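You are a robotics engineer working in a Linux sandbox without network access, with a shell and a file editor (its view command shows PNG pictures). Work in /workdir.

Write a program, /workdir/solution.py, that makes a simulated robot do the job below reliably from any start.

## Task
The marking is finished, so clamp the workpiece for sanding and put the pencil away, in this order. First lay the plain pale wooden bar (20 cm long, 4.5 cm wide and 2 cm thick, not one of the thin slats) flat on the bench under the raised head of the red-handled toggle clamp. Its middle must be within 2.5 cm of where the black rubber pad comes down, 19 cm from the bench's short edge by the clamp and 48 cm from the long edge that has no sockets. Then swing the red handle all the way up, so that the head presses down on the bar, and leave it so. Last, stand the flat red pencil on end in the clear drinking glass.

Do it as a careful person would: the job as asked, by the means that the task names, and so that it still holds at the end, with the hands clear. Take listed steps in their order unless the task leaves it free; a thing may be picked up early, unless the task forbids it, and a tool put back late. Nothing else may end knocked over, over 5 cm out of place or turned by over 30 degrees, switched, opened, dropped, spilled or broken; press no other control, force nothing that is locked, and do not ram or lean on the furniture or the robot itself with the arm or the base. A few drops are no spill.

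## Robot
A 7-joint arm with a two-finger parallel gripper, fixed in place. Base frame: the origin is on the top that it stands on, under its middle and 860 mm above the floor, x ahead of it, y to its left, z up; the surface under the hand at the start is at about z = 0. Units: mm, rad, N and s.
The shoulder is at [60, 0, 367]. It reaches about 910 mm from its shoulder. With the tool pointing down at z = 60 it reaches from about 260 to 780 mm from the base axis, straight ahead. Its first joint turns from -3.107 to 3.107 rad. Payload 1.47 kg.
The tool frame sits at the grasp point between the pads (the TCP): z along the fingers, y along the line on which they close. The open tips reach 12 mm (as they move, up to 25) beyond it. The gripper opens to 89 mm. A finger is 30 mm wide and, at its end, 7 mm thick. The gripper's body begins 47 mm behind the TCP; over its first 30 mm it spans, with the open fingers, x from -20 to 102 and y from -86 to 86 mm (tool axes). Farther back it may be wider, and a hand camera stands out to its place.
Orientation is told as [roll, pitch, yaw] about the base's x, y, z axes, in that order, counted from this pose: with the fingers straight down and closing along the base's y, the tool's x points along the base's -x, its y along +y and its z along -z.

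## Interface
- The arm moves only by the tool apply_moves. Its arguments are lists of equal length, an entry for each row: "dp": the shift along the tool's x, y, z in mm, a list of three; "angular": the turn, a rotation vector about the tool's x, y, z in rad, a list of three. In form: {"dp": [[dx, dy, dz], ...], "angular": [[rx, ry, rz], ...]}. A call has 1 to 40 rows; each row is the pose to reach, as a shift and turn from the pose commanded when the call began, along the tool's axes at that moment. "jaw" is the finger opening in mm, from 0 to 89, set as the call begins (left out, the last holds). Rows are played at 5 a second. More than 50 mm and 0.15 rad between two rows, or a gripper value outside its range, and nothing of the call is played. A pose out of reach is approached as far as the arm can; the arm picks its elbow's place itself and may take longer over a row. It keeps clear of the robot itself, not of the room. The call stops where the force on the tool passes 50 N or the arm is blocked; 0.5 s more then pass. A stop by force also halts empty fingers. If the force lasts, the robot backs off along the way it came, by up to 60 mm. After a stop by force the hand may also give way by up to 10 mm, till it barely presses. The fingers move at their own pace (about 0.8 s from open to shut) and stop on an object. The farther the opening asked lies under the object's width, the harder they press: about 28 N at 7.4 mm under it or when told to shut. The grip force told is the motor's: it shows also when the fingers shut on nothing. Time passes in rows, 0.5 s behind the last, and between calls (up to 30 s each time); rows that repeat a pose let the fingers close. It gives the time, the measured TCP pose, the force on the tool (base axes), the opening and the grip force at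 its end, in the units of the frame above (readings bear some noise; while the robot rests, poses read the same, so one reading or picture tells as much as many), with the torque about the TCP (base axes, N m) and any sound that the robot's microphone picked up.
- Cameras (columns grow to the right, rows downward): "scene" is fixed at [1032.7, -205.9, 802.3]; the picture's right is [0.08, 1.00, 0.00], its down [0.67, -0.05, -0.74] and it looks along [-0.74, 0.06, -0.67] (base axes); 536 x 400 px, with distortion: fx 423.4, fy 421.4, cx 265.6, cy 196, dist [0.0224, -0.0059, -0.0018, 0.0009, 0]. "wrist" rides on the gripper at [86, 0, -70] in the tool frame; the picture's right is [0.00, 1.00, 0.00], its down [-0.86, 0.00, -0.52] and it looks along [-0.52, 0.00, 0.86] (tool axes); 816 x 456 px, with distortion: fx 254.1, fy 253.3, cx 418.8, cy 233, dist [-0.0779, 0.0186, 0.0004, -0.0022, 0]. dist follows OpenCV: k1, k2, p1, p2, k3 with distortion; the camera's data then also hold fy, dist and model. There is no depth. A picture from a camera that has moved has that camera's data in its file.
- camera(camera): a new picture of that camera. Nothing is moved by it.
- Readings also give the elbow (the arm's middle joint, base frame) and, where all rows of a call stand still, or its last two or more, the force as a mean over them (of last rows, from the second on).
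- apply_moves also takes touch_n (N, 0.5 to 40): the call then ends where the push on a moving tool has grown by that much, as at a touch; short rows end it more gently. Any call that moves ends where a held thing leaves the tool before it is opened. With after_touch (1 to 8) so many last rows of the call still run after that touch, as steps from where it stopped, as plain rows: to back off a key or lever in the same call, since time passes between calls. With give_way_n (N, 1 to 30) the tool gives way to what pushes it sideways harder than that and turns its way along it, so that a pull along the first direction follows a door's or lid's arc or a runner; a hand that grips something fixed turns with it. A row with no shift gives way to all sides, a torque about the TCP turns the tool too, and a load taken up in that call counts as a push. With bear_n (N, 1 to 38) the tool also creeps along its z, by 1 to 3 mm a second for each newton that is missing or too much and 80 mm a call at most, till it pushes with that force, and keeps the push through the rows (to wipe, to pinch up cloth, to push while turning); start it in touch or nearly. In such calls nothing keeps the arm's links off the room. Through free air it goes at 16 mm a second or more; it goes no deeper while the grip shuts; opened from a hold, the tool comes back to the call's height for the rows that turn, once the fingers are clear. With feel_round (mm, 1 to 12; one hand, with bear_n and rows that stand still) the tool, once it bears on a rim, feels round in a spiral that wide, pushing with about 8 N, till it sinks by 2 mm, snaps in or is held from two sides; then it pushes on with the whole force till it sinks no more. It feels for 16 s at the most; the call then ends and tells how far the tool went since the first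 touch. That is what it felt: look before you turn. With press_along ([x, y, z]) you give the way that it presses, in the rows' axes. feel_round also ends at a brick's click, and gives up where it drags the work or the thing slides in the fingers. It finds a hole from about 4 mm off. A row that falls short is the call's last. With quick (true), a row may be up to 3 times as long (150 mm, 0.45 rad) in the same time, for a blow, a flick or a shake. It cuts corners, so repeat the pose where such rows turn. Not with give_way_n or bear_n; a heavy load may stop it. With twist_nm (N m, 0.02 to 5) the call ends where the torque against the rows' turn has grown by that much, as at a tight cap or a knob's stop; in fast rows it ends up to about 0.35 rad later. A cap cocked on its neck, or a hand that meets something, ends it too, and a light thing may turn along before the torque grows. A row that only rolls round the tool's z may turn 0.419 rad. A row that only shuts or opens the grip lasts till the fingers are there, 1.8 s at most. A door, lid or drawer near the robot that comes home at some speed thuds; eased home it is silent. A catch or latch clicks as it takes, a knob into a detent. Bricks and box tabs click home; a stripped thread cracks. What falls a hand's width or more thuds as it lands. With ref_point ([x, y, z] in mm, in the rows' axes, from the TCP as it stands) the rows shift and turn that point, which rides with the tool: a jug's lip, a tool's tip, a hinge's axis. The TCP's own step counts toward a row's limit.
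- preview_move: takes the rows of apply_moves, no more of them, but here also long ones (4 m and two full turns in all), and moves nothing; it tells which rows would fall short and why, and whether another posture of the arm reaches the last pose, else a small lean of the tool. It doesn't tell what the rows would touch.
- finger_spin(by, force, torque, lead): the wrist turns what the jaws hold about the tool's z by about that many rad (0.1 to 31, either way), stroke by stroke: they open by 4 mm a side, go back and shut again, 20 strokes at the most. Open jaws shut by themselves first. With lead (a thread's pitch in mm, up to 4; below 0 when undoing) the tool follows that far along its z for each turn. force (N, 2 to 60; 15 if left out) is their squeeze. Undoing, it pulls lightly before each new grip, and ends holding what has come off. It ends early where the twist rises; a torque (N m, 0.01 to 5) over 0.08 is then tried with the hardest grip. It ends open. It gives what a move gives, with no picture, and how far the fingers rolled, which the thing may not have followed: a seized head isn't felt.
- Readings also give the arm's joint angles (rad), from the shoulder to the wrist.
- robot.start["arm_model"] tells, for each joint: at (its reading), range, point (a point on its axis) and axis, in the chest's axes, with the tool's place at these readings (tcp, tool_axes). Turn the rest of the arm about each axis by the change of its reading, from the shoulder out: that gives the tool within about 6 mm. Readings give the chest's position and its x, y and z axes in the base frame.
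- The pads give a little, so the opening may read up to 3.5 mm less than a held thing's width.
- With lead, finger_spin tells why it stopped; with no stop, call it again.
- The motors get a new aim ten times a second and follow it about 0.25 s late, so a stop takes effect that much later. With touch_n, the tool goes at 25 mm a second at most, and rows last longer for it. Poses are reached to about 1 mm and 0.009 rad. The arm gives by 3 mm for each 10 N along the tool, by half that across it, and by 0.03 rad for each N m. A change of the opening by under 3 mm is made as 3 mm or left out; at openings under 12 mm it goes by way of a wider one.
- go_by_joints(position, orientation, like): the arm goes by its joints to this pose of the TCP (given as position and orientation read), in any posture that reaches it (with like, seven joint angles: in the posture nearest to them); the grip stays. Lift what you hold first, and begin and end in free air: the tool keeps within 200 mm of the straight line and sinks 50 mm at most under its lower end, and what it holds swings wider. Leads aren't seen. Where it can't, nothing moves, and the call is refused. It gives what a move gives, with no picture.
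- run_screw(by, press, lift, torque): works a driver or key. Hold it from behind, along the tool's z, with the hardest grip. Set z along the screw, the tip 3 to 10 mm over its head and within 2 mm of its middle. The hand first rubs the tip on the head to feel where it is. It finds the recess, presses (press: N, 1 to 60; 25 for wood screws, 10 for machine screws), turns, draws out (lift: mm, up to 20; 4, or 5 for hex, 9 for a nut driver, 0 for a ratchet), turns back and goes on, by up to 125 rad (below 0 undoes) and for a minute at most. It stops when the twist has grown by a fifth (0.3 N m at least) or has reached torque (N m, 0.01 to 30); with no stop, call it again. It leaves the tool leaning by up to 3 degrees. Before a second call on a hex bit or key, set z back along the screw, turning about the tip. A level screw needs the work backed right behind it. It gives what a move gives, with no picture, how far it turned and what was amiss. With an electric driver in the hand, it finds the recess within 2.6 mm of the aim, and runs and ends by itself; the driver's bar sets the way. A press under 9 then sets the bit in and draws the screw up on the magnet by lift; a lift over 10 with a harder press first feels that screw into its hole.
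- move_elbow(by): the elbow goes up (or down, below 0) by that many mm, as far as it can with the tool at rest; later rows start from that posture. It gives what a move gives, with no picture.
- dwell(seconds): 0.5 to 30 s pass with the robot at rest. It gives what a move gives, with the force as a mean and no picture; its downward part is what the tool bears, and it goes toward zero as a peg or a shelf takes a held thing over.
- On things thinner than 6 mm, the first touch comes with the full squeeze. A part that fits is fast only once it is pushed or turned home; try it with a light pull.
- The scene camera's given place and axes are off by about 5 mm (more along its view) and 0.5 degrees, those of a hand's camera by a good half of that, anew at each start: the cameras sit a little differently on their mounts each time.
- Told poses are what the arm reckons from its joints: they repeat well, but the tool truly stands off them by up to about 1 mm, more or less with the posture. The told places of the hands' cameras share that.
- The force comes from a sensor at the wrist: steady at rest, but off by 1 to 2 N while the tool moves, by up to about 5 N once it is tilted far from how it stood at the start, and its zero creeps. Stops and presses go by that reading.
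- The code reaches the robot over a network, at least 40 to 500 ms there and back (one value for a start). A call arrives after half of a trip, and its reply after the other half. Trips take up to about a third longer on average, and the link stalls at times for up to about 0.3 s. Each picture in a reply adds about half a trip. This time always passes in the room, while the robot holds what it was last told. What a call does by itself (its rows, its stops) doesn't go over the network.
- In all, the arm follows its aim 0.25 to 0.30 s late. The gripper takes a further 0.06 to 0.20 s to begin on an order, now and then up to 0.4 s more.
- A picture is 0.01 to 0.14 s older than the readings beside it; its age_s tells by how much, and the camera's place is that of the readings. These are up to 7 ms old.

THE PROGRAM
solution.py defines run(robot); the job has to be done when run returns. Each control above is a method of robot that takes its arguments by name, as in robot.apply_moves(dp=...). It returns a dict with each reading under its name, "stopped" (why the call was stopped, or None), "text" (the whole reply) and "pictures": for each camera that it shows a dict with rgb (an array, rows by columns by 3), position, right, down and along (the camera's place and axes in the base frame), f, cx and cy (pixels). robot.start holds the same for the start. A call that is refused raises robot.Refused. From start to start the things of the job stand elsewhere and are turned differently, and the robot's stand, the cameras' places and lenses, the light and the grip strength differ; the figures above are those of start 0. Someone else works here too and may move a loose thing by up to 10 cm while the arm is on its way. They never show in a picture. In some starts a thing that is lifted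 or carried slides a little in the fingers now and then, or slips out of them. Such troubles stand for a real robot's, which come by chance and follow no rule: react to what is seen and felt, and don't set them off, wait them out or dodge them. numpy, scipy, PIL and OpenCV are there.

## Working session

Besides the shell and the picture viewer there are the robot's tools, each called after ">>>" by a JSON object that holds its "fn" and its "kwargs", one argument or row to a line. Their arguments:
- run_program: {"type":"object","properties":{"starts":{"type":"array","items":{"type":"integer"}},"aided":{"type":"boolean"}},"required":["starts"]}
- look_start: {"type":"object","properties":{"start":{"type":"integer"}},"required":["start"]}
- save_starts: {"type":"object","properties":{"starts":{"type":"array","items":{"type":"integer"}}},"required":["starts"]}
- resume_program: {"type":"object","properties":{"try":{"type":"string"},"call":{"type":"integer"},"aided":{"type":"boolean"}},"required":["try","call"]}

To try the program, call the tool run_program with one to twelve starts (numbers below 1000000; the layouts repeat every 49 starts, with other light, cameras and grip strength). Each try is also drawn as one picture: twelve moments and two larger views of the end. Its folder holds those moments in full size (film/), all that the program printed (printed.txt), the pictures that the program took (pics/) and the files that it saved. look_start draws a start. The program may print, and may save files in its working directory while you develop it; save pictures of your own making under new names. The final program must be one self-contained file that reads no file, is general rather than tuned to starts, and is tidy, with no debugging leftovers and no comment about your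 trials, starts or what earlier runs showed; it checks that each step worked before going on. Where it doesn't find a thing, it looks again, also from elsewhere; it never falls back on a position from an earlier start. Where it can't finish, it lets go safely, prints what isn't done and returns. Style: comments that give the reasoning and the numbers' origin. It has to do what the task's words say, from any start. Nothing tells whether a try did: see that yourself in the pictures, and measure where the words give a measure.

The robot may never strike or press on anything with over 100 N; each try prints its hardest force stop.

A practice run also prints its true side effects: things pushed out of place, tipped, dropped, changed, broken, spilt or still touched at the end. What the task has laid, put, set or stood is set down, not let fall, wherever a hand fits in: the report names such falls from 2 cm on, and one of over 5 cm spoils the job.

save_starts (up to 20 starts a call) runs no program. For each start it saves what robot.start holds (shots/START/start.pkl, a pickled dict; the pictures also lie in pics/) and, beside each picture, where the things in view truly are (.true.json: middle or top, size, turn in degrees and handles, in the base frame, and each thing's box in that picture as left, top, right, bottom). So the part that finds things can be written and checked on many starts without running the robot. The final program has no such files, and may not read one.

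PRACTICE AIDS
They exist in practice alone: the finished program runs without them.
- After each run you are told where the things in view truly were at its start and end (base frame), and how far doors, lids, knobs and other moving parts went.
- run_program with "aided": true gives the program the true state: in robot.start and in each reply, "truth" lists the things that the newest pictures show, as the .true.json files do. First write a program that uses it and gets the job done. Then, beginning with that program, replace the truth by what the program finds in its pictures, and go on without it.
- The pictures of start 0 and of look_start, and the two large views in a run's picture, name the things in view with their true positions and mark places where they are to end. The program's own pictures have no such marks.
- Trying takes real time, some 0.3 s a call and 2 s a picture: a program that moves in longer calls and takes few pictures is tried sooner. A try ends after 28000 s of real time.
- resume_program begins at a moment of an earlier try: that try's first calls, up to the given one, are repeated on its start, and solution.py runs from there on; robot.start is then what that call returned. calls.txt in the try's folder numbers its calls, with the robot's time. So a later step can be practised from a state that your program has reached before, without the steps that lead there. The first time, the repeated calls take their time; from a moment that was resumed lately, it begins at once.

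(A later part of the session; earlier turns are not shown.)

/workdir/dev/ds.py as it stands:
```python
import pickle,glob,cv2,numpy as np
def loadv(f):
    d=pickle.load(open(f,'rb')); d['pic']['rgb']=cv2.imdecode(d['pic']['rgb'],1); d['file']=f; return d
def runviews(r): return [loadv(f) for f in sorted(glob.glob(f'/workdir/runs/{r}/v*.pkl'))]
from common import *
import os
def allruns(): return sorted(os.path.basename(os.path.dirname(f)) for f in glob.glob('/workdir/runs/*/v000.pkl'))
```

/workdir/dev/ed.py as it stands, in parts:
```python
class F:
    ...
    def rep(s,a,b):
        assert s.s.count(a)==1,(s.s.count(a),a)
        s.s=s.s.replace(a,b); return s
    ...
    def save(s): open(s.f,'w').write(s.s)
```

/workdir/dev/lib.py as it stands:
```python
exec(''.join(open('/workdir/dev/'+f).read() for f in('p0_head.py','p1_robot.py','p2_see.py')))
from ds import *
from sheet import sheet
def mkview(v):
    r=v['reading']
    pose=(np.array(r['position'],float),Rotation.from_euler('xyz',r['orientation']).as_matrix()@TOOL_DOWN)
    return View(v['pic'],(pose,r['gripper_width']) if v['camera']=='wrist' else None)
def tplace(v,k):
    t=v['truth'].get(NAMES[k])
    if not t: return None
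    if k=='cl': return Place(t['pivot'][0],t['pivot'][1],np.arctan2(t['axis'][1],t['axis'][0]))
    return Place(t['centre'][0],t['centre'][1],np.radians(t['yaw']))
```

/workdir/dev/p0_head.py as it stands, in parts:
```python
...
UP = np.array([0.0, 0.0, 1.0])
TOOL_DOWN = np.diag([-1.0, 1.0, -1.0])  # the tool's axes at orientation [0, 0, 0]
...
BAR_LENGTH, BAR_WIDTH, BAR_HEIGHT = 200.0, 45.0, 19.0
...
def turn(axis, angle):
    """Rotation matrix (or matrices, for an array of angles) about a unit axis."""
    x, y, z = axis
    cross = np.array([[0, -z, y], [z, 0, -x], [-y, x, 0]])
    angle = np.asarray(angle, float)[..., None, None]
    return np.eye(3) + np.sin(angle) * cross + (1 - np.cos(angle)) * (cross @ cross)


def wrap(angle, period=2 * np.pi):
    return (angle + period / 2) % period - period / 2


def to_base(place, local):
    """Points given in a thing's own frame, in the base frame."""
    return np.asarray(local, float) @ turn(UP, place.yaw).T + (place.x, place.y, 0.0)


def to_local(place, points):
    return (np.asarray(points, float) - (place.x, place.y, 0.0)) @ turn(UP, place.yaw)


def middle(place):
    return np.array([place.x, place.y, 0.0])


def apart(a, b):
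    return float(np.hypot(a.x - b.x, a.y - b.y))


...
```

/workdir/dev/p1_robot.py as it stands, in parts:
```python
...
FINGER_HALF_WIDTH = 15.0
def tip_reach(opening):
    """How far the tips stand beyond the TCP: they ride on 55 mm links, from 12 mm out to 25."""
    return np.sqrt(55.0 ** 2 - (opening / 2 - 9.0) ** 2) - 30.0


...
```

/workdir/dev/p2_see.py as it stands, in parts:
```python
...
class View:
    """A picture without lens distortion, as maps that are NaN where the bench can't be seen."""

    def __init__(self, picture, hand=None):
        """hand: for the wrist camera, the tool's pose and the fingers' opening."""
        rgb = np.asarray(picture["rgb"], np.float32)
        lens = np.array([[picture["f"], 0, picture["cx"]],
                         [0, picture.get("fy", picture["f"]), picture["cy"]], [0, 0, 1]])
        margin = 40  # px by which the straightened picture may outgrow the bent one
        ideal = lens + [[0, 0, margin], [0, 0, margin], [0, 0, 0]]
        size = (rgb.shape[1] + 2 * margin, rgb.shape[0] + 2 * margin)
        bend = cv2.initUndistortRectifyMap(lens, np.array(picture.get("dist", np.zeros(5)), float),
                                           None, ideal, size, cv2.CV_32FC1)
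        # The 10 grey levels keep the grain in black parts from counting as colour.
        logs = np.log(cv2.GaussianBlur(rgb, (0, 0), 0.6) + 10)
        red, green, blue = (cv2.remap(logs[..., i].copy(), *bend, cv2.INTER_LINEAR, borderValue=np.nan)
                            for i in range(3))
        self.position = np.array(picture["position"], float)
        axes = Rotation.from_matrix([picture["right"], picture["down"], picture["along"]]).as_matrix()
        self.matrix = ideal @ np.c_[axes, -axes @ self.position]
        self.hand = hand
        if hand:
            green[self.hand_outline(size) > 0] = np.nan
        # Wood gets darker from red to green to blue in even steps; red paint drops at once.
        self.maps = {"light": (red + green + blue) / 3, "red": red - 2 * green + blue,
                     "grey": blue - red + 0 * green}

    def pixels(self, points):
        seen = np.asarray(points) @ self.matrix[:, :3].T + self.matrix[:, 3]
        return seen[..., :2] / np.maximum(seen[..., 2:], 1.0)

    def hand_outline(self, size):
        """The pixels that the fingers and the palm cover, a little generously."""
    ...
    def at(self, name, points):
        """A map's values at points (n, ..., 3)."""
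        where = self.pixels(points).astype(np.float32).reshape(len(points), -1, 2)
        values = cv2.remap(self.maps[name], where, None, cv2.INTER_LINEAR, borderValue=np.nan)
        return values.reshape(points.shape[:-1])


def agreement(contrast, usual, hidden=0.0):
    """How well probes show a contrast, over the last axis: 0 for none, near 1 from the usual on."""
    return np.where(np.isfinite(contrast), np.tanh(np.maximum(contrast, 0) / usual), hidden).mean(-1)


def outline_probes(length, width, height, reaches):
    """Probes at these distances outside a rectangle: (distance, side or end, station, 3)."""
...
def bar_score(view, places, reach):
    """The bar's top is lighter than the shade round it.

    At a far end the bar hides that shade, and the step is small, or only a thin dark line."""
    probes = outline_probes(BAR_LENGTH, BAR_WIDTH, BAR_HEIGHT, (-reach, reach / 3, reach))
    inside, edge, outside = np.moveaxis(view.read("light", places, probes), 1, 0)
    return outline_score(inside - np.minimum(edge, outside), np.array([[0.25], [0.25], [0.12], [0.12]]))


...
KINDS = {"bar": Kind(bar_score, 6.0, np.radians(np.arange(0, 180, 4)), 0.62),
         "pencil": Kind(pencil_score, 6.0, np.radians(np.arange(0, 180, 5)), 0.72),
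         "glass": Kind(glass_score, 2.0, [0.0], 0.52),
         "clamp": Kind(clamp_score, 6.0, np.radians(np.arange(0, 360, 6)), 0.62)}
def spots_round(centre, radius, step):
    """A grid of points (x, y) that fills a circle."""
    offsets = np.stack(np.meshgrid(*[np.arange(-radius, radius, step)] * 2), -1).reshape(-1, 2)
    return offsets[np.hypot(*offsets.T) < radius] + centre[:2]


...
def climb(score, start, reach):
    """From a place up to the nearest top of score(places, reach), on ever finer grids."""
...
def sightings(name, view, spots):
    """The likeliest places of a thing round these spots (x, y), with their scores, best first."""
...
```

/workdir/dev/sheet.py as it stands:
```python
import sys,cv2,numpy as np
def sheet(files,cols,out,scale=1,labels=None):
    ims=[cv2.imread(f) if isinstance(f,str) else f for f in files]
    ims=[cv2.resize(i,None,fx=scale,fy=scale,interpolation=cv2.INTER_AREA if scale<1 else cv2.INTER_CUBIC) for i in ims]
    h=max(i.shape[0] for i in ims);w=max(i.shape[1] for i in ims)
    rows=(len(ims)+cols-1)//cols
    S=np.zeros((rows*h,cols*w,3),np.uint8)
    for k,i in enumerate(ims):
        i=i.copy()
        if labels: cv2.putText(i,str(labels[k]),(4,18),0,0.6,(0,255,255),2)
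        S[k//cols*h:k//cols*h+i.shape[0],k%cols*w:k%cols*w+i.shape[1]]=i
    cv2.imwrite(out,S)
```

```bash
cd /workdir/dev; cat > t_len.py <<'E'
# apparent length/width of the bar's light top in top views
from lib import *
for r in allruns():
    if r[:3] in('011','012','009','010'): continue
    out=[]
    for f in sorted(glob.glob(f'/workdir/runs/{r}/v*.pkl')):
        d=pickle.load(open(f,'rb'))
        if d['camera']!='wrist' or not ('inspect_clamp/look_down' in d['stack'] or 'lay_bar/locate' in d['stack']) or 'survey' in d['stack']: continue
        v=loadv(f); p=tplace(v,'bar')
        if p is None: continue
        view=mkview(v)
        if np.linalg.norm((view.position-middle(p))[:2])>110: continue
        sc=functools.partial(bar_score,view); s,q=climb(sc,climb(sc,p,4.0)[1],2.0)
        xs=np.arange(-125,125,.25); 
        prof=np.nanmean(view.at('light',to_base(q,np.stack(np.broadcast_arrays(xs[None],np.linspace(-14,14,9)[:,None],19.),-1))),0)
        g=np.gradient(cv2.GaussianBlur(prof[None],(0,0),2)[0])
        a=xs[(xs<-80)][np.nanargmax(g[xs<-80])]; b=xs[xs>80][np.nanargmin(g[xs>80])]
        ys=np.arange(-35,35,.25)
        prof=np.nanmean(view.at('light',to_base(q,np.stack(np.broadcast_arrays(np.r_[-80:-30:8,30:80:8][:,None],ys[None],19.),-1))),0)
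        g=np.gradient(cv2.GaussianBlur(prof[None],(0,0),2)[0])
        c=ys[ys<-15][np.nanargmax(g[ys<-15])]; e=ys[ys>15][np.nanargmin(g[ys>15])]
        out.append(f'{b-a:.0f}x{e-c:.1f}({s:.2f})')
    print(r,*out[:6])
E
OMP_NUM_THREADS=1 python3 t_len.py
```

```text
006_start0 203x47.0(0.95) 203x47.5(0.96) 203x47.2(0.96)
006_start2 196x45.2(0.88) 196x45.2(0.88) 196x45.2(0.87) 195x45.0(0.75) 196x44.8(0.90) 195x45.2(0.77)
007_start1 200x46.5(0.92) 199x46.2(0.74) 216x47.0(0.64)
007_start14 196x46.8(0.93) 196x45.8(0.93) 196x45.5(0.94) 196x45.5(0.94) 197x46.0(0.94) 196x46.0(0.93)
007_start15 195x45.5(0.77) 195x45.5(0.81) 192x45.8(0.71) 221x45.8(0.64)
007_start22 198x45.8(0.93) 197x46.0(0.94) 197x46.5(0.94) 197x46.2(0.93)
007_start25 200x46.2(0.95) 186x46.5(0.71) 225x46.5(0.64)
007_start8 196x44.8(0.88) 196x45.2(0.85) 220x45.0(0.64)
008_start1 200x46.8(0.93) 198x47.2(0.70) 214x46.8(0.64)
008_start18 202x46.2(0.95) 200x46.2(0.88) 201x46.5(0.87) 200x46.2(0.87) 201x46.5(0.88) 200x46.2(0.87)
008_start19 194x44.2(0.68) 194x44.8(0.67) 224x44.8(0.65)
008_start24 197x45.8(0.96) 197x46.0(0.93) 196x46.0(0.93)
008_start28 197x45.0(0.94) 204x45.2(0.96) 197x45.5(0.95) 197x45.8(0.94)
008_start3 199x45.5(0.99) 199x45.5(0.97) 198x45.8(0.97) 222x46.0(0.65)
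008_start32 197x45.2(0.95) 197x45.2(0.95) 196x45.0(0.92) 196x45.2(0.93) 216x45.5(0.65)
008_start4 197x45.8(0.95) 197x45.8(0.96) 197x45.8(0.71)
008_start6 197x45.2(0.95) 197x45.2(0.93) 197x45.8(0.95) 198x46.0(0.92)
008_start7 198x45.2(0.91) 197x46.0(0.92) 192x46.0(0.67)
013_start0 202x47.0(0.96) 202x47.2(0.95) 202x47.5(0.96)
013_start2 195x45.2(0.82) 195x45.0(0.76) 195x45.2(0.74) 194x45.2(0.71) 196x45.8(0.92) 195x45.5(0.82)
013_start5 196x45.0(0.91) 196x45.5(0.93) 196x45.5(0.92)
013_start9 195x45.0(0.78) 194x45.0(0.69) 195x45.0(0.75) 195x45.0(0.76) 195x45.0(0.73) 195x44.8(0.72)
014_start10 200x46.0(0.98) 200x46.0(0.98) 200x46.5(0.97) 200x46.8(0.97)
014_start11 198x45.8(0.97) 198x46.0(0.95) 198x45.8(0.94)
014_start12 198x45.2(0.95) 197x45.8(0.95) 197x45.8(0.96)
014_start13 197x45.0(0.95) 197x46.2(0.95) 197x45.2(0.96) 197x45.2(0.93) 197x45.5(0.93) 197x45.8(0.91)
014_start16 196x45.0(0.92) 196x45.2(0.93) 196x45.5(0.91)
014_start2 195x45.0(0.82) 196x45.0(0.87) 196x45.0(0.89) 194x45.5(0.68) 195x45.5(0.79)
015_start16 196x45.0(0.92) 196x45.2(0.93) 197x45.8(0.94) 196x45.5(0.92)
015_start17 197x45.8(0.92) 196x46.2(0.92) 197x46.2(0.91)
015_start20 198x45.5(0.95) 198x45.8(0.95) 198x46.0(0.96) 198x46.0(0.96) 199x46.0(0.96)
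015_start21 200x47.2(0.95) 200x46.8(0.96) 200x47.0(0.95)
015_start23 192x44.5(0.64) 192x44.5(0.65) 192x45.0(0.65) 192x44.8(0.60) 192x44.8(0.63) 191x44.8(0.64)
015_start26 196x45.2(0.91) 196x45.2(0.85) 196x45.8(0.83)/workdir/dev/t_len.py:15: RuntimeWarning: Mean of empty slice
  prof=np.nanmean(view.at('light',to_base(q,np.stack(np.broadcast_arrays(xs[None],np.linspace(-14,14,9)[:,None],19.),-1))),0)
```

```bash
cd /workdir/dev; cat > t_fing.py <<'E'
from lib import *
ims=[]
for r in ('015_start23','013_start0','014_start11'):
    V=[v for v in (loadv(f'/workdir/runs/{r}/v{i:03d}.pkl') for i in range(7)) if v['camera']=='wrist']
    pic=V[0]['pic']; lens=np.array([[pic["f"],0,pic["cx"]],[0,pic.get("fy",pic["f"]),pic["cy"]],[0,0,1]])
    print(r,lens[[0,1,0,1],[0,1,2,2]],V[0]['reading']['gripper_width'])
    ideal=np.array([[700,0,700],[0,700,-120],[0,0,1.]])
    m=cv2.initUndistortRectifyMap(lens,np.array(pic['dist'],float),None,ideal,(1400,420),cv2.CV_32FC1)
    im=np.median([v['pic']['rgb'] for v in V],0).astype(np.uint8)
    ims.append(cv2.remap(im[...,::-1].copy(),*m,cv2.INTER_CUBIC))
    mk=mkview(V[0]); p,A=mk.hand[0]; print(((mk.position-p)@A).round(1), (np.array([pic['right'],pic['down'],pic['along']])@A).round(3).tolist())
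cv2.imwrite('a.png',(255*(np.vstack(ims)/255.)**.6).astype(np.uint8))
E
OMP_NUM_THREADS=1 python3 t_fing.py
```

```text
015_start23 [254.1 253.3 418.8 233. ] 88.8
[ 85.4  -0.3 -69. ] [[-0.001, 1.0, -0.003], [-0.857, -0.003, -0.516], [-0.516, 0.002, 0.856]]
013_start0 [254.1 253.3 418.8 233. ] 88.8
[ 86.7  -0.1 -70.1] [[-0.002, 1.0, -0.001], [-0.855, -0.002, -0.518], [-0.518, 0.0, 0.855]]
014_start11 [254.1 253.3 418.8 233. ] 88.7
[ 87.3   0.7 -70.7] [[-0.001, 1.0, -0.002], [-0.856, -0.001, -0.517], [-0.517, 0.001, 0.856]]
```

View /workdir/dev/a.png

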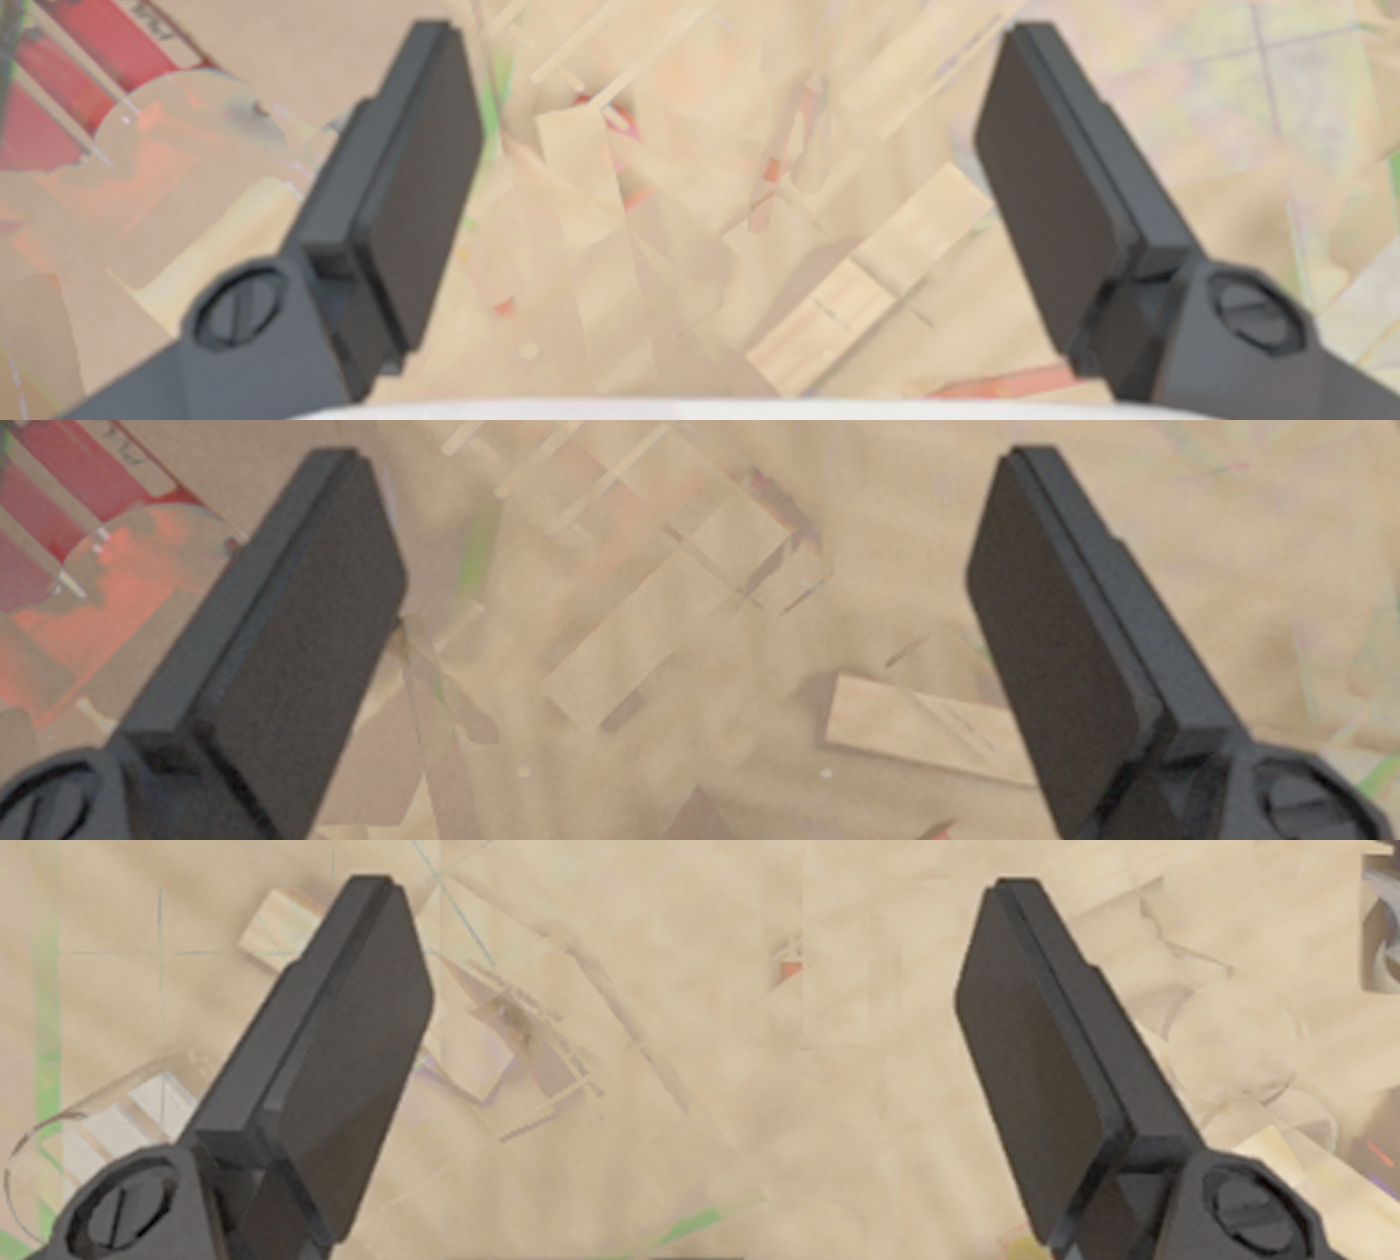

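```bash
cd /workdir/dev; cp p2_see.py p2_see.v2; cp p3_job.py p3_job.v3
cat > t_cal.py <<'E'
from lib import *
def finger_edges(opening,G=(0,0,0,0)):
    inner,tip=opening/2,tip_reach(opening); P=[];N=[]
    for s in(-1,1):
        for t in (2.5,3.5,4.5,5.5): P.append((15,s*(inner+t),tip+G[0])); N.append((0,0,1))
        for x in (-9,-3,3,9): P.append((x,s*(inner+G[1]),tip)); N.append((0,-s,0))
        for k in (5,10,15,20): P.append((-15,s*(inner+G[2]),tip-k)); N.append((0,-s,0))
        for k in (3,5,7,9): P.append((15,s*(inner+7+G[3]),tip-k)); N.append((0,s,0))
    return np.array(P,float),np.array(N,float)
def fit(views,G=(0,0,0,0)):
    best=np.zeros(3)
    for step,n in((2,10),(1,3),(.5,3),(.2,3),(.1,3)):
        D=best+step*np.array(list(itertools.product(range(-n,n+1),repeat=3)))
        sc=0
        for view,(p,A),op in views:
            P,N=finger_edges(op,G); r=max(step,.6)
            pr=np.array([P-r*N,P+r*N])[None]-D[:,None,None]
            l=view.at('light',p+pr@A.T); sc=sc+np.nan_to_num(np.clip(l[:,1]-l[:,0],-.3,1.5)).mean(1)
        best=D[sc.argmax()]
    return best,sc.max()/len(views)
def raw(v):
    r=v['reading']; pose=(np.array(r['position'],float),Rotation.from_euler('xyz',r['orientation']).as_matrix()@TOOL_DOWN)
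    return View(v['pic']),pose,r['gripper_width']
if __name__=='__main__':
    CA=np.array([[0,1,0],[-.857,0,-.516],[-.516,0,.857]]); out={}; ims=[]
    for r in allruns():
        if r[:3] in('011','012','009','010'): continue
        V=[raw(v) for v in (loadv(f'/workdir/runs/{r}/v{i:03d}.pkl') for i in range(5)) if v['camera']=='wrist' and 'survey' in v['stack']]
        d,s=fit(V); out[r]=d
        print(r,(CA@d).round(1),round(s,2),[(CA@fit([v])[0]).round(1).tolist() for v in V])
        if r in('015_start23','013_start0','014_start11'):
            view,(p,A),op=V[1]; P,N=finger_edges(op); px=view.pixels(p+(P-d)@A.T)
            im=np.nan_to_num(np.exp(view.maps['light'])).clip(0,255).astype(np.uint8); M=np.array([[4,0,-4*290],[0,4,-4*310.]])
            im=cv2.cvtColor(cv2.warpAffine(im,M,(1400,400),flags=cv2.INTER_CUBIC),cv2.COLOR_GRAY2BGR)
            for x in px@M[:,:2].T+M[:,2]: cv2.circle(im,tuple(x.round().astype(int)),2,(0,0,255),-1)
            ims.append(im)
    cv2.imwrite('a.png',np.vstack(ims)); pickle.dump(out,open('/tmp/cal.pkl','wb'))
    A=np.array(list(out.values()))@CA.T; print(A.mean(0),A.std(0))
E
OMP_NUM_THREADS=1 python3 t_cal.py
```

```text
006_start0 [ 2.2 -1.2 10.9] 0.71 [[2.8, -1.3, 10.8], [2.0, -1.0, 10.4], [2.0, -1.2, 10.9]]
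006_start2 [-2.7  2.2 -0. ] 0.71 [[-2.4, 2.2, -0.1], [-2.6, 2.5, -0.3], [-3.5, 1.6, -0.2]]
007_start1 [1.2 1.1 7.7] 0.69 [[0.8, 0.9, 7.7], [1.3, 1.3, 7.8], [1.7, 1.4, 7.6]]
007_start14 [0.6 0.1 2.6] 0.54 [[-0.1, -0.2, 2.0], [0.6, 0.6, 2.3], [1.5, 0.1, 2.2]]
007_start15 [-0.5 -1.  -1.1] 0.65 [[-0.7, -1.7, -1.5], [-0.3, -1.0, -1.1], [-0.2, -0.6, -0.7]]
007_start22 [-0.7  0.8  3.1] 0.7 [[-0.8, 0.8, 3.4], [-0.9, 0.8, 2.9], [-0.3, 1.0, 3.5]]
007_start25 [-1.1 -0.6  6.4] 0.62 [[-1.9, -0.7, 6.1], [-0.7, -0.8, 6.0], [-0.7, 0.0, 6.3]]
007_start8 [-0.5 -2.1 -0.3] 0.87 [[-0.7, -2.1, -0.3], [-0.6, -2.3, -0.3], [-0.1, -1.7, -0.4]]
008_start1 [1.2 1.2 7.7] 0.72 [[0.8, 0.9, 7.7], [1.3, 1.3, 7.8], [1.5, 1.4, 7.6]]
008_start18 [ 1.  -1.8  8. ] 0.66 [[0.1, -1.5, 8.0], [1.3, -1.5, 8.2], [1.2, -2.1, 7.7]]
008_start19 [ 0.8  2.4 -2.9] 0.86 [[1.1, 2.6, -2.0], [0.9, 2.4, -2.8], [0.6, 1.7, -3.1]]
008_start24 [3.8 0.4 2.5] 0.68 [[3.5, 0.2, 2.4], [3.6, 0.5, 2.1], [4.3, 0.8, 2.4]]
008_start28 [ 1.7 -2.3  1.5] 0.83 [[1.9, -2.4, 1.2], [1.7, -2.7, 1.9], [1.6, -2.1, 1.7]]
008_start3 [-1.  -0.2  5.7] 0.78 [[-1.6, 0.2, 5.4], [-1.0, -0.3, 5.9], [-0.3, 0.0, 5.4]]
008_start32 [-0.7  0.7  1.8] 0.85 [[-0.9, 0.2, 2.1], [-0.8, 1.0, 1.8], [-0.2, 0.9, 2.0]]
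008_start4 [-2.1  1.   2.6] 0.93 [[-2.1, 1.0, 2.6], [-2.2, 1.1, 2.8], [-2.2, 0.5, 2.8]]
008_start6 [1.8 2.9 3.4] 0.59 [[2.2, 3.1, 2.8], [1.6, 2.9, 3.4], [0.2, 3.0, 2.4]]
008_start7 [-1.8  0.2  2.8] 0.7 [[-1.7, 0.5, 2.7], [-2.0, 0.1, 2.9], [-1.7, -0.5, 2.9]]
013_start0 [ 2.1 -1.3 10.8] 0.72 [[2.5, -1.4, 10.6], [2.3, -1.1, 10.5], [1.6, -1.3, 10.8]]
013_start2 [-2.5  2.3  0.1] 0.67 [[-2.0, 2.2, -0.1], [-2.6, 2.4, -0.2], [-3.4, 1.5, -0.2]]
013_start5 [ 1.  -3.7  0.8] 0.85 [[1.4, -3.4, 1.2], [1.0, -3.7, 0.8], [0.7, -3.8, 1.0]]
013_start9 [-0.3  5.1  0.1] 0.74 [[0.5, 5.1, 0.1], [-0.4, 5.1, 0.2], [-0.5, 5.0, 0.2]]
014_start10 [0.2 2.  8.9] 0.8 [[0.1, 1.3, 8.9], [0.2, 2.1, 9.2], [0.3, 2.3, 9.0]]
014_start11 [ 1.  -5.4  3.6] 0.67 [[0.3, -4.1, 3.5], [0.7, -5.4, 2.9], [1.7, -5.7, 3.2]]
014_start12 [-1.6 -1.6  1.9] 0.79 [[-1.9, -1.9, 1.9], [-1.5, -1.6, 1.9], [-1.3, -1.4, 1.9]]
014_start13 [-0.6  0.8  2.9] 0.84 [[-0.5, 0.8, 3.1], [-1.1, 0.8, 2.9], [-0.1, 1.0, 2.1]]
014_start16 [-2.1  0.4  1.9] 0.82 [[-2.1, 1.0, 1.9], [-2.3, 0.2, 1.8], [-1.7, -0.1, 2.1]]
014_start2 [-2.6  2.4  0.1] 0.63 [[-1.9, 2.3, -0.1], [-2.7, 2.4, -0.2], [-3.6, 1.6, -0.4]]
015_start16 [-2.1  0.4  1.9] 0.83 [[-2.2, 0.9, 2.0], [-2.4, 0.1, 1.9], [-1.7, -0.1, 1.9]]
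015_start17 [ 1.2 -3.9  2. ] 0.64 [[1.7, -3.7, 2.2], [1.3, -4.1, 2.0], [0.5, -3.9, 2.3]]
015_start20 [-0.9  1.7  5.7] 0.71 [[-1.3, 1.9, 5.7], [-1.0, 1.8, 5.6], [-0.4, 1.2, 5.3]]
015_start21 [-2.5  1.7  7.9] 0.78 [[-2.2, 1.6, 7.8], [-2.5, 1.8, 8.0], [-2.7, 1.5, 7.8]]
015_start23 [-5.2 -4.  -7.3] 0.66 [[-5.1, -4.2, -6.8], [-5.1, -4.1, -7.6], [-5.3, -4.0, -7.7]]
015_start26 [-0.4 -0.9  0. ] 0.8 [[-0.4, -1.5, 0.2], [-0.4, -0.9, -0.2], [-0.5, -0.8, 0.2]]
[-0.35588235 -0.01227353  3.04919412] [1.81175754 2.21570976 3.84708919]
```

View /workdir/dev/a.png

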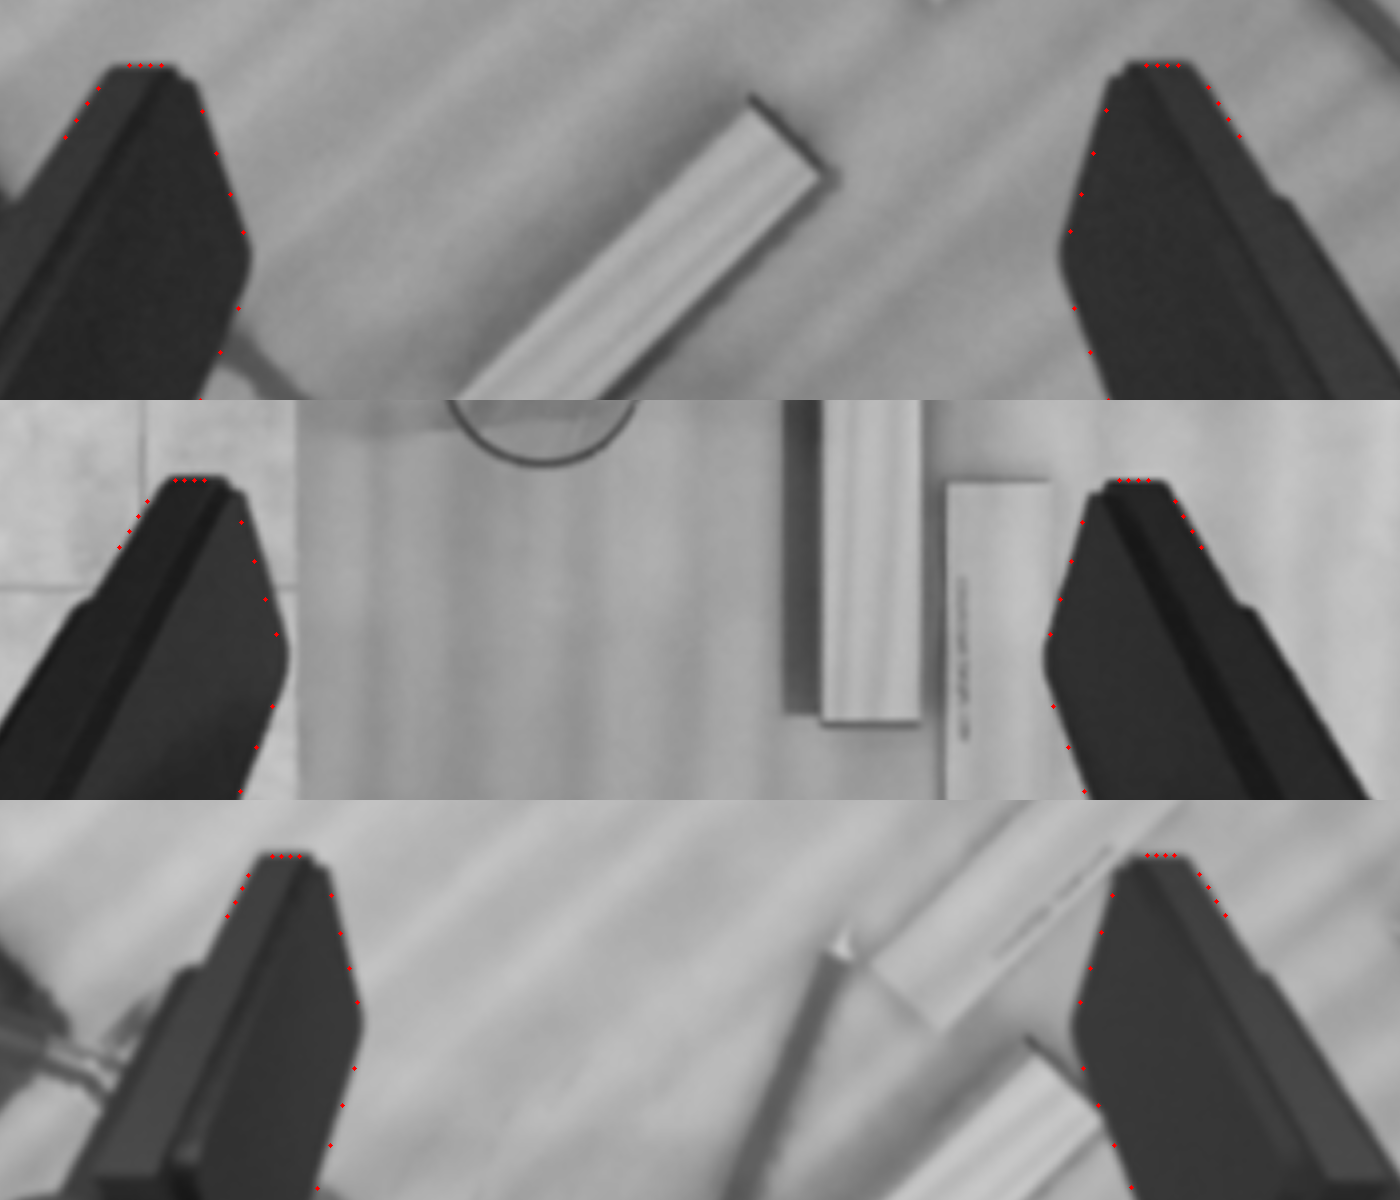

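```bash
cd /workdir/dev; cat ed.py; python3 - <<'E'
from ed import F
f=F('p2_see.py')
f.rep('''    def __init__(self, picture, hand=None):
        """hand: for the wrist camera, the tool's pose and the fingers' opening."""
''','''    def __init__(self, picture, hand=None, offset=(0, 0, 0)):
        """For the wrist camera, hand is the tool's pose and the fingers' opening, and offset is how
        far the camera stands off its told place, along the tool's axes."""
''')
f.rep('''        self.position = np.array(picture["position"], float)
''','''        self.position = np.array(picture["position"], float) + (hand[0][1] @ offset if hand else 0)
''')
f.rep('''        self.hand = hand
        if hand:
            green[self.hand_outline(size) > 0] = np.nan
        # Wood gets darker from red to green to blue in even steps; red paint drops at once.
        self.maps = {"light": (red + green + blue) / 3, "red": red - 2 * green + blue,
                     "grey": blue - red + 0 * green}
''','''        self.hand = hand
        # Wood gets darker from red to green to blue in even steps; red paint drops at once.
        self.maps = {"light": (red + green + blue) / 3, "red": red - 2 * green + blue, "grey": blue - red}
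        if hand:
            covered = self.hand_outline(size) > 0
            self.maps = {name: np.where(covered, np.float32("nan"), values) for name, values in self.maps.items()}
            self.maps["light with hand"] = green
''')
f.rep('''def agreement(contrast''','''def camera_offset(views):
    """How far the hand camera stands off the place that these views assume, along the tool's axes.

    It sits differently on its mount each time, by up to a centimetre. The dark fingers are in
    every picture and their place is known, so their outline against the bench tells."""
    inner, tip, x = views[0].hand[1] / 2, tip_reach(views[0].hand[1]), FINGER_HALF_WIDTH
    edges = []  # points on the outline, each with the way out of the finger
    for side, k in itertools.product((-1, 1), range(4)):
        edges += [((x, side * (inner + 2.5 + k), tip), (0, 0, 1)),         # the 7 mm thick end
                  ((x, side * (inner + 7), tip - 3 - 2 * k), (0, side, 0)),  # the back
                  ((6 * k - 9, side * inner, tip), (0, -side, 0)),           # the pad's end
                  ((-x, side * inner, tip - 5 - 5 * k), (0, -side, 0))]      # its far side
    points, outward = np.moveaxis(np.array(edges, float), 1, 0)
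    best = np.zeros(3)
    for step, count in ((2.0, 11), (1.0, 3), (0.5, 3), (0.2, 3)):
        offsets = best + step * np.array(list(itertools.product(range(-count, count + 1), repeat=3)))
        probes = points + np.array([-1, 1])[:, None, None] * max(step, 0.6) * outward - offsets[:, None, None]
        lights = np.array([view.at("light with hand", view.hand[0][0] + probes @ view.hand[0][1].T) for view in views])
        best = offsets[np.nan_to_num(lights[:, :, 1] - lights[:, :, 0]).clip(-0.3, 1.5).mean((0, 2)).argmax()]
    return best


def agreement(contrast''')
f.rep('''    """The bar's top is lighter than the shade round it.

    At a far end the bar hides that shade, and the step is small, or only a thin dark line."""
    probes = outline_probes(BAR_LENGTH, BAR_WIDTH''','''    """The bar's top, but for 3 mm of dark end, is lighter than the shade round it.

    At a far end the bar hides that shade, and the step is small, or only a thin dark line."""
    probes = outline_probes(BAR_LENGTH - 3, BAR_WIDTH''')
f.save()
E
cat >> lib.py <<'E'
_off={}
def runoffset(r):
    if r not in _off:
        V=[v for v in (loadv(f'/workdir/runs/{r}/v{i:03d}.pkl') for i in range(5)) if v['camera']=='wrist' and 'survey' in v['stack']]
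        _off[r]=camera_offset([mk0(v) for v in V]) if V else np.zeros(3)
    return _off[r]
mk0=mkview
def mkview(v):
    r=v['reading']
    if v['camera']!='wrist' or os.environ.get('NOCAL'): return mk0(v)
    pose=(np.array(r['position'],float),Rotation.from_euler('xyz',r['orientation']).as_matrix()@TOOL_DOWN)
    return View(v['pic'],(pose,r['gripper_width']),runoffset(v['file'].split('/')[-2]))
E
cat > t_see.py <<'E'
import sys,time
from lib import *
name=sys.argv[1]; k=dict(bar='bar',pencil='pen',glass='gl',clamp='cl')[name]
rows=[]
for r in [r for r in allruns() if r[:3] not in('009','010','011','012') and r[:3]>=os.environ.get('FROM','0')]:
    V=runviews(r)
    for i,v in enumerate(V):
        st=v['stack']
        if 'survey' in st or v['camera']!='wrist': continue
        p=tplace(v,k)
        if p is None or NAMES[k] not in v['seen']: continue
        t=v['truth'][NAMES[k]]
        if name=='pencil' and (t['tilt']>3 or t['centre'][2]>10): continue
        if name=='clamp' and t['now']>5: continue
        z=v['reading']['position'][2]; dist=np.linalg.norm(np.array(v['pic']['position'][:2])-p[:2])
        if 'pick' in st:
            if dict(bar='lay_bar',pencil='take_pencil').get(name,'xx') not in st: continue
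            w='pick110' if z>105 else 'pick45' if z>52 else 'pick0'
        elif 'look_down_on' in st and dist<110: w='inspect' if 'inspect_clamp' in st else 'top'
        elif name=='glass' and st in('stand_pencil/look',): w='slant'
        else: continue
        view=mkview(v); f=sightings(name,view,spots_round(np.array(p)+(17,-23,0),130 if name!='clamp' else 60,KINDS[name].step))
        good=[x for x in f if apart(x[1],p)<15]; bad=[x for x in f if apart(x[1],p)>25]
        e=to_local(p,middle(good[0][1]))[:2] if good else (np.nan,np.nan)
        et=((middle(good[0][1])-middle(p))@turn(UP,np.arctan2(*view.hand[0][1][1::-1,1])-np.pi/2))[:2] if good else (np.nan,np.nan)
        rows.append((w,r,i,good[0][0] if good else 0,bad[0][0] if bad else 0,*e,np.degrees(wrap(good[0][1].yaw-p.yaw,np.pi)) if good and name!='glass' else 0,*et))
pickle.dump(rows,open(f'/tmp/see_{name}.pkl','wb'))
for w in sorted({x[0] for x in rows}):
    R=[x for x in rows if x[0]==w]; A=np.array([x[3:] for x in R],float)
    print(name,w,len(R),'true',np.percentile(A[:,0],[0,10,50]).round(2),'false',np.percentile(A[:,1],[50,90,100]).round(2),'rms',np.sqrt(np.nanmean(A[:,2:5]**2,0)).round(1),'max',np.nanmax(np.abs(A[:,2:5]),0).round(1),'toolbias',np.nanmean(A[:,5:7],0).round(1))
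    print('   worst',[(x[1][2:],x[2],round(float(x[3]),2),round(float(x[4]),2)) for x in sorted(R,key=lambda x:x[3]-x[4])[:5]])
E
export OMP_NUM_THREADS=1
(for n in bar pencil glass clamp; do NOCAL=1 python3 t_see.py $n; done > /tmp/nocal.txt 2>&1 &
for n in bar pencil glass clamp; do python3 t_see.py $n; done > /tmp/cal.txt 2>&1; wait); grep -v worst /tmp/nocal.txt; echo; cat /tmp/cal.txt
```

```text
class F:
    def __init__(s,f): s.f='/workdir/dev/'+f; s.s=open(s.f).read()
    def rep(s,a,b):
        assert s.s.count(a)==1,(s.s.count(a),a)
        s.s=s.s.replace(a,b); return s
    def span(s,a,b,new):
        i=s.s.index(a); j=s.s.index(b,i); s.s=s.s[:i]+new+s.s[j:]; return s
    def save(s): open(s.f,'w').write(s.s)
bar inspect 83 true [0.64 0.65 0.95] false [0.49 0.6  0.62] rms [2.3 3.1 0.3] max [6.1 9.2 0.8] toolbias [-1.  -0.1]
bar pick0 23 true [0.   0.   0.49] false [0.5  0.57 0.6 ] rms [6.9 1.3 0.4] max [14.5  2.8  1.4] toolbias [-5.   0.8]
bar pick110 58 true [0.65 0.74 0.87] false [0.46 0.52 0.59] rms [3.7 2.1 0.4] max [10.4  5.7  1. ] toolbias [-1.1  0.1]
bar pick45 58 true [0.   0.59 0.77] false [0.48 0.58 0.62] rms [4.5 2.  0.5] max [13.7  5.8  1.1] toolbias [-1.4  0.2]
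bar top 63 true [0.66 0.91 0.96] false [0.42 0.5  0.61] rms [3.2 2.3 0.3] max [9.7 6.2 1.1] toolbias [-0.5  0.5]
pencil pick0 16 true [0.61 0.63 0.85] false [0.42 0.48 0.5 ] rms [4.5 2.2 0.9] max [8.6 6.5 1.8] toolbias [-1.   0.9]
pencil pick110 40 true [0.86 0.97 0.99] false [0.34 0.45 0.51] rms [2.4 2.  0.4] max [6.8 5.2 0.9] toolbias [-0.9  0.1]
pencil pick45 40 true [0.69 0.75 1.  ] false [0.4  0.49 0.54] rms [2.7 1.9 0.5] max [6.6 5.  1.6] toolbias [-0.7  0.2]
pencil top 52 true [0.7  0.95 0.98] false [0.37 0.46 0.54] rms [2.6 2.4 0.5] max [7.1 6.4 1.7] toolbias [-0.5 -0.2]
glass slant 44 true [0.   0.06 0.61] false [0.27 0.36 0.39] rms [4.4 3.3 0. ] max [13.1  9.2  0. ] toolbias [0.3 0.2]
glass top 149 true [0.57 0.87 1.  ] false [0.24 0.28 0.35] rms [2.4 2.4 0. ] max [7.4 8.1 0. ] toolbias [-0.7 -0. ]
clamp inspect 43 true [0.74 0.79 0.82] false [0.42 0.52 0.54] rms [1.9 3.3 0.3] max [4.2 9.2 0.6] toolbias [-1.   0.2]
clamp top 70 true [0.61 0.81 0.86] false [0.32 0.49 0.52] rms [2.8 2.6 0.2] max [8.6 5.9 0.5] toolbias [-0.6  0.2]

bar inspect 83 true [0.64 0.67 0.95] false [0.54 0.59 0.61] rms [1.5 1.4 0.3] max [5.  3.4 0.9] toolbias [-0.3 -0.7]
   worst [('8_start19', 13, 0.65, 0.59), ('7_start8', 13, 0.64, 0.58), ('8_start3', 18, 0.65, 0.58), ('8_start32', 23, 0.64, 0.57), ('7_start1', 13, 0.65, 0.56)]
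bar pick0 23 true [0.   0.   0.54] false [0.5  0.57 0.6 ] rms [7.3 0.7 0.7] max [11.2  1.7  2.3] toolbias [-5.9 -0.3]
   worst [('4_start13', 25, 0.0, 0.6), ('4_start2', 16, 0.0, 0.56), ('5_start23', 15, 0.0, 0.54), ('3_start9', 16, 0.0, 0.43), ('4_start13', 15, 0.49, 0.52)]
bar pick110 58 true [0.75 0.82 0.89] false [0.46 0.54 0.59] rms [2.4 1.  0.4] max [5.2 2.4 0.9] toolbias [-1.6 -0.4]
   worst [('7_start14', 10, 0.75, 0.58), ('7_start1', 10, 0.78, 0.47), ('8_start6', 10, 0.84, 0.53), ('8_start28', 10, 0.89, 0.57), ('8_start1', 10, 0.79, 0.46)]
bar pick45 58 true [0.   0.67 0.8 ] false [0.48 0.57 0.73] rms [4.1 1.1 0.3] max [14.   3.3  0.8] toolbias [-2.9 -0.4]
   worst [('3_start5', 10, 0.0, 0.73), ('8_start7', 11, 0.7, 0.65), ('7_start14', 17, 0.63, 0.55), ('4_start10', 10, 0.67, 0.55), ('3_start9', 10, 0.56, 0.43)]
bar top 63 true [0.88 0.93 0.96] false [0.42 0.52 0.61] rms [1.4 1.2 0.3] max [3.5 2.8 1.4] toolbias [ 0.3 -0.3]
   worst [('5_start23', 25, 0.88, 0.59), ('5_start23', 18, 0.89, 0.57), ('4_start2', 13, 0.95, 0.61), ('5_start21', 8, 0.95, 0.56), ('7_start14', 7, 0.97, 0.58)]
pencil pick0 16 true [0.79 0.84 0.86] false [0.42 0.48 0.5 ] rms [1.3 0.7 0.6] max [2.7 1.4 1.1] toolbias [-0.7 -0.2]
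   worst [('4_start16', 31, 0.79, 0.48), ('4_start16', 24, 0.82, 0.49), ('4_start2', 34, 0.86, 0.5), ('3_start0', 19, 0.85, 0.48), ('4_start13', 33, 0.86, 0.47)]
pencil pick110 40 true [0.99 0.99 0.99] false [0.31 0.44 0.52] rms [1.2 1.  0.4] max [3.2 2.4 0.7] toolbias [-0.8 -0.3]
   worst [('8_start3', 21, 0.99, 0.52), ('4_start16', 22, 1.0, 0.47), ('5_start16', 22, 1.0, 0.46), ('4_start13', 31, 0.99, 0.45), ('4_start16', 17, 1.0, 0.44)]
pencil pick45 40 true [0.67 0.99 1.  ] false [0.4  0.49 0.51] rms [1.5 0.8 0.4] max [5.9 2.9 1.4] toolbias [-0.5 -0.3]
   worst [('7_start1', 17, 0.67, 0.51), ('4_start16', 18, 0.79, 0.4), ('8_start6', 26, 0.99, 0.5), ('4_start2', 28, 1.0, 0.49), ('5_start26', 18, 1.0, 0.49)]
pencil top 52 true [0.7  0.95 0.98] false [0.37 0.46 0.51] rms [1.4 1.1 0.6] max [4.1 2.7 1.7] toolbias [-0.2 -0.7]
   worst [('7_start15', 24, 0.7, 0.48), ('7_start1', 19, 0.7, 0.42), ('7_start1', 29, 0.92, 0.45), ('7_start1', 21, 0.93, 0.46), ('4_start13', 30, 0.99, 0.51)]
glass slant 44 true [0.   0.4  0.62] false [0.28 0.35 0.37] rms [2.2 2.5 0. ] max [ 8.  11.2  0. ] toolbias [ 1.9 -0.3]
   worst [('8_start4', 19, 0.0, 0.37), ('8_start6', 28, 0.0, 0.29), ('8_start7', 19, 0.0, 0.28), ('4_start10', 29, 0.19, 0.21), ('5_start21', 22, 0.37, 0.31)]
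glass top 149 true [0.65 0.88 1.  ] false [0.24 0.29 0.37] rms [1.1 1.2 0. ] max [2.6 3.  0. ] toolbias [ 0.  -0.7]
   worst [('3_start0', 23, 0.65, 0.21), ('4_start10', 26, 0.84, 0.31), ('3_start5', 22, 0.83, 0.3), ('4_start10', 27, 0.87, 0.33), ('3_start9', 28, 0.79, 0.23)]
clamp inspect 43 true [0.76 0.79 0.82] false [0.3  0.42 0.52] rms [1.1 1.3 0.2] max [2.7 3.9 0.5] toolbias [-0.3 -0.6]
   worst [('7_start25', 12, 0.81, 0.52), ('3_start9', 18, 0.76, 0.46), ('3_start9', 17, 0.77, 0.45), ('3_start0', 12, 0.82, 0.5), ('4_start13', 26, 0.79, 0.42)]
clamp top 70 true [0.77 0.82 0.83] false [0.3  0.36 0.46] rms [0.9 1.2 0.3] max [2.6 2.5 0.5] toolbias [-0.2 -0.2]
   worst [('5_start23', 18, 0.78, 0.46), ('5_start23', 25, 0.77, 0.45), ('8_start24', 5, 0.83, 0.44), ('8_start1', 5, 0.82, 0.38), ('4_start13', 6, 0.84, 0.39)]
```

```bash
cd /workdir/dev; export OMP_NUM_THREADS=1; python3 t_draw.py 008_start19 bar 13; cp a.png /tmp/1.png; python3 t_draw.py 007_start8 bar 13; cp a.png /tmp/2.png; python3 t_draw.py 008_start3 bar 18; cp a.png /tmp/3.png; python3 t_draw.py 013_start5 bar 10; cp a.png /tmp/4.png; python3 -c "
import cv2,numpy as np
I=[cv2.imread(f'/tmp/{i}.png') for i in (1,2,3,4)]; cv2.imwrite('a.png',np.vstack([np.hstack(I[:2]),np.hstack(I[2:])]))"
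```

```text
13 g_handle/inspect_clamp/look_down_on/look at truth 0.65 [ 0.5 -0.3] | [(0.65, [1.0, -0.0], 1), (0.59, [78.0, -96.0], -2), (0.55, [76.0, -65.0], 1)]
13 g_handle/inspect_clamp/look_down_on/look at truth 0.64 [0.8 0.2] | [(0.64, [1.0, 0.0], 0), (0.64, [1.0, 0.0], 0), (0.58, [-73.0, 96.0], -2)]
18 g_handle/inspect_clamp/look_down_on/look at truth 0.65 [-0.5  2.7] | [(0.65, [-1.0, 3.0], 0), (0.58, [-73.0, 99.0], -2), (0.54, [-72.0, 68.0], 1)]
10 lay_bar/pick/look at truth 0.77 [3.  0.4] | [(0.73, [-49.0, 1.0], 0), (0.73, [-49.0, 1.0], 0), (0.44, [45.0, 66.0], -63)]
```

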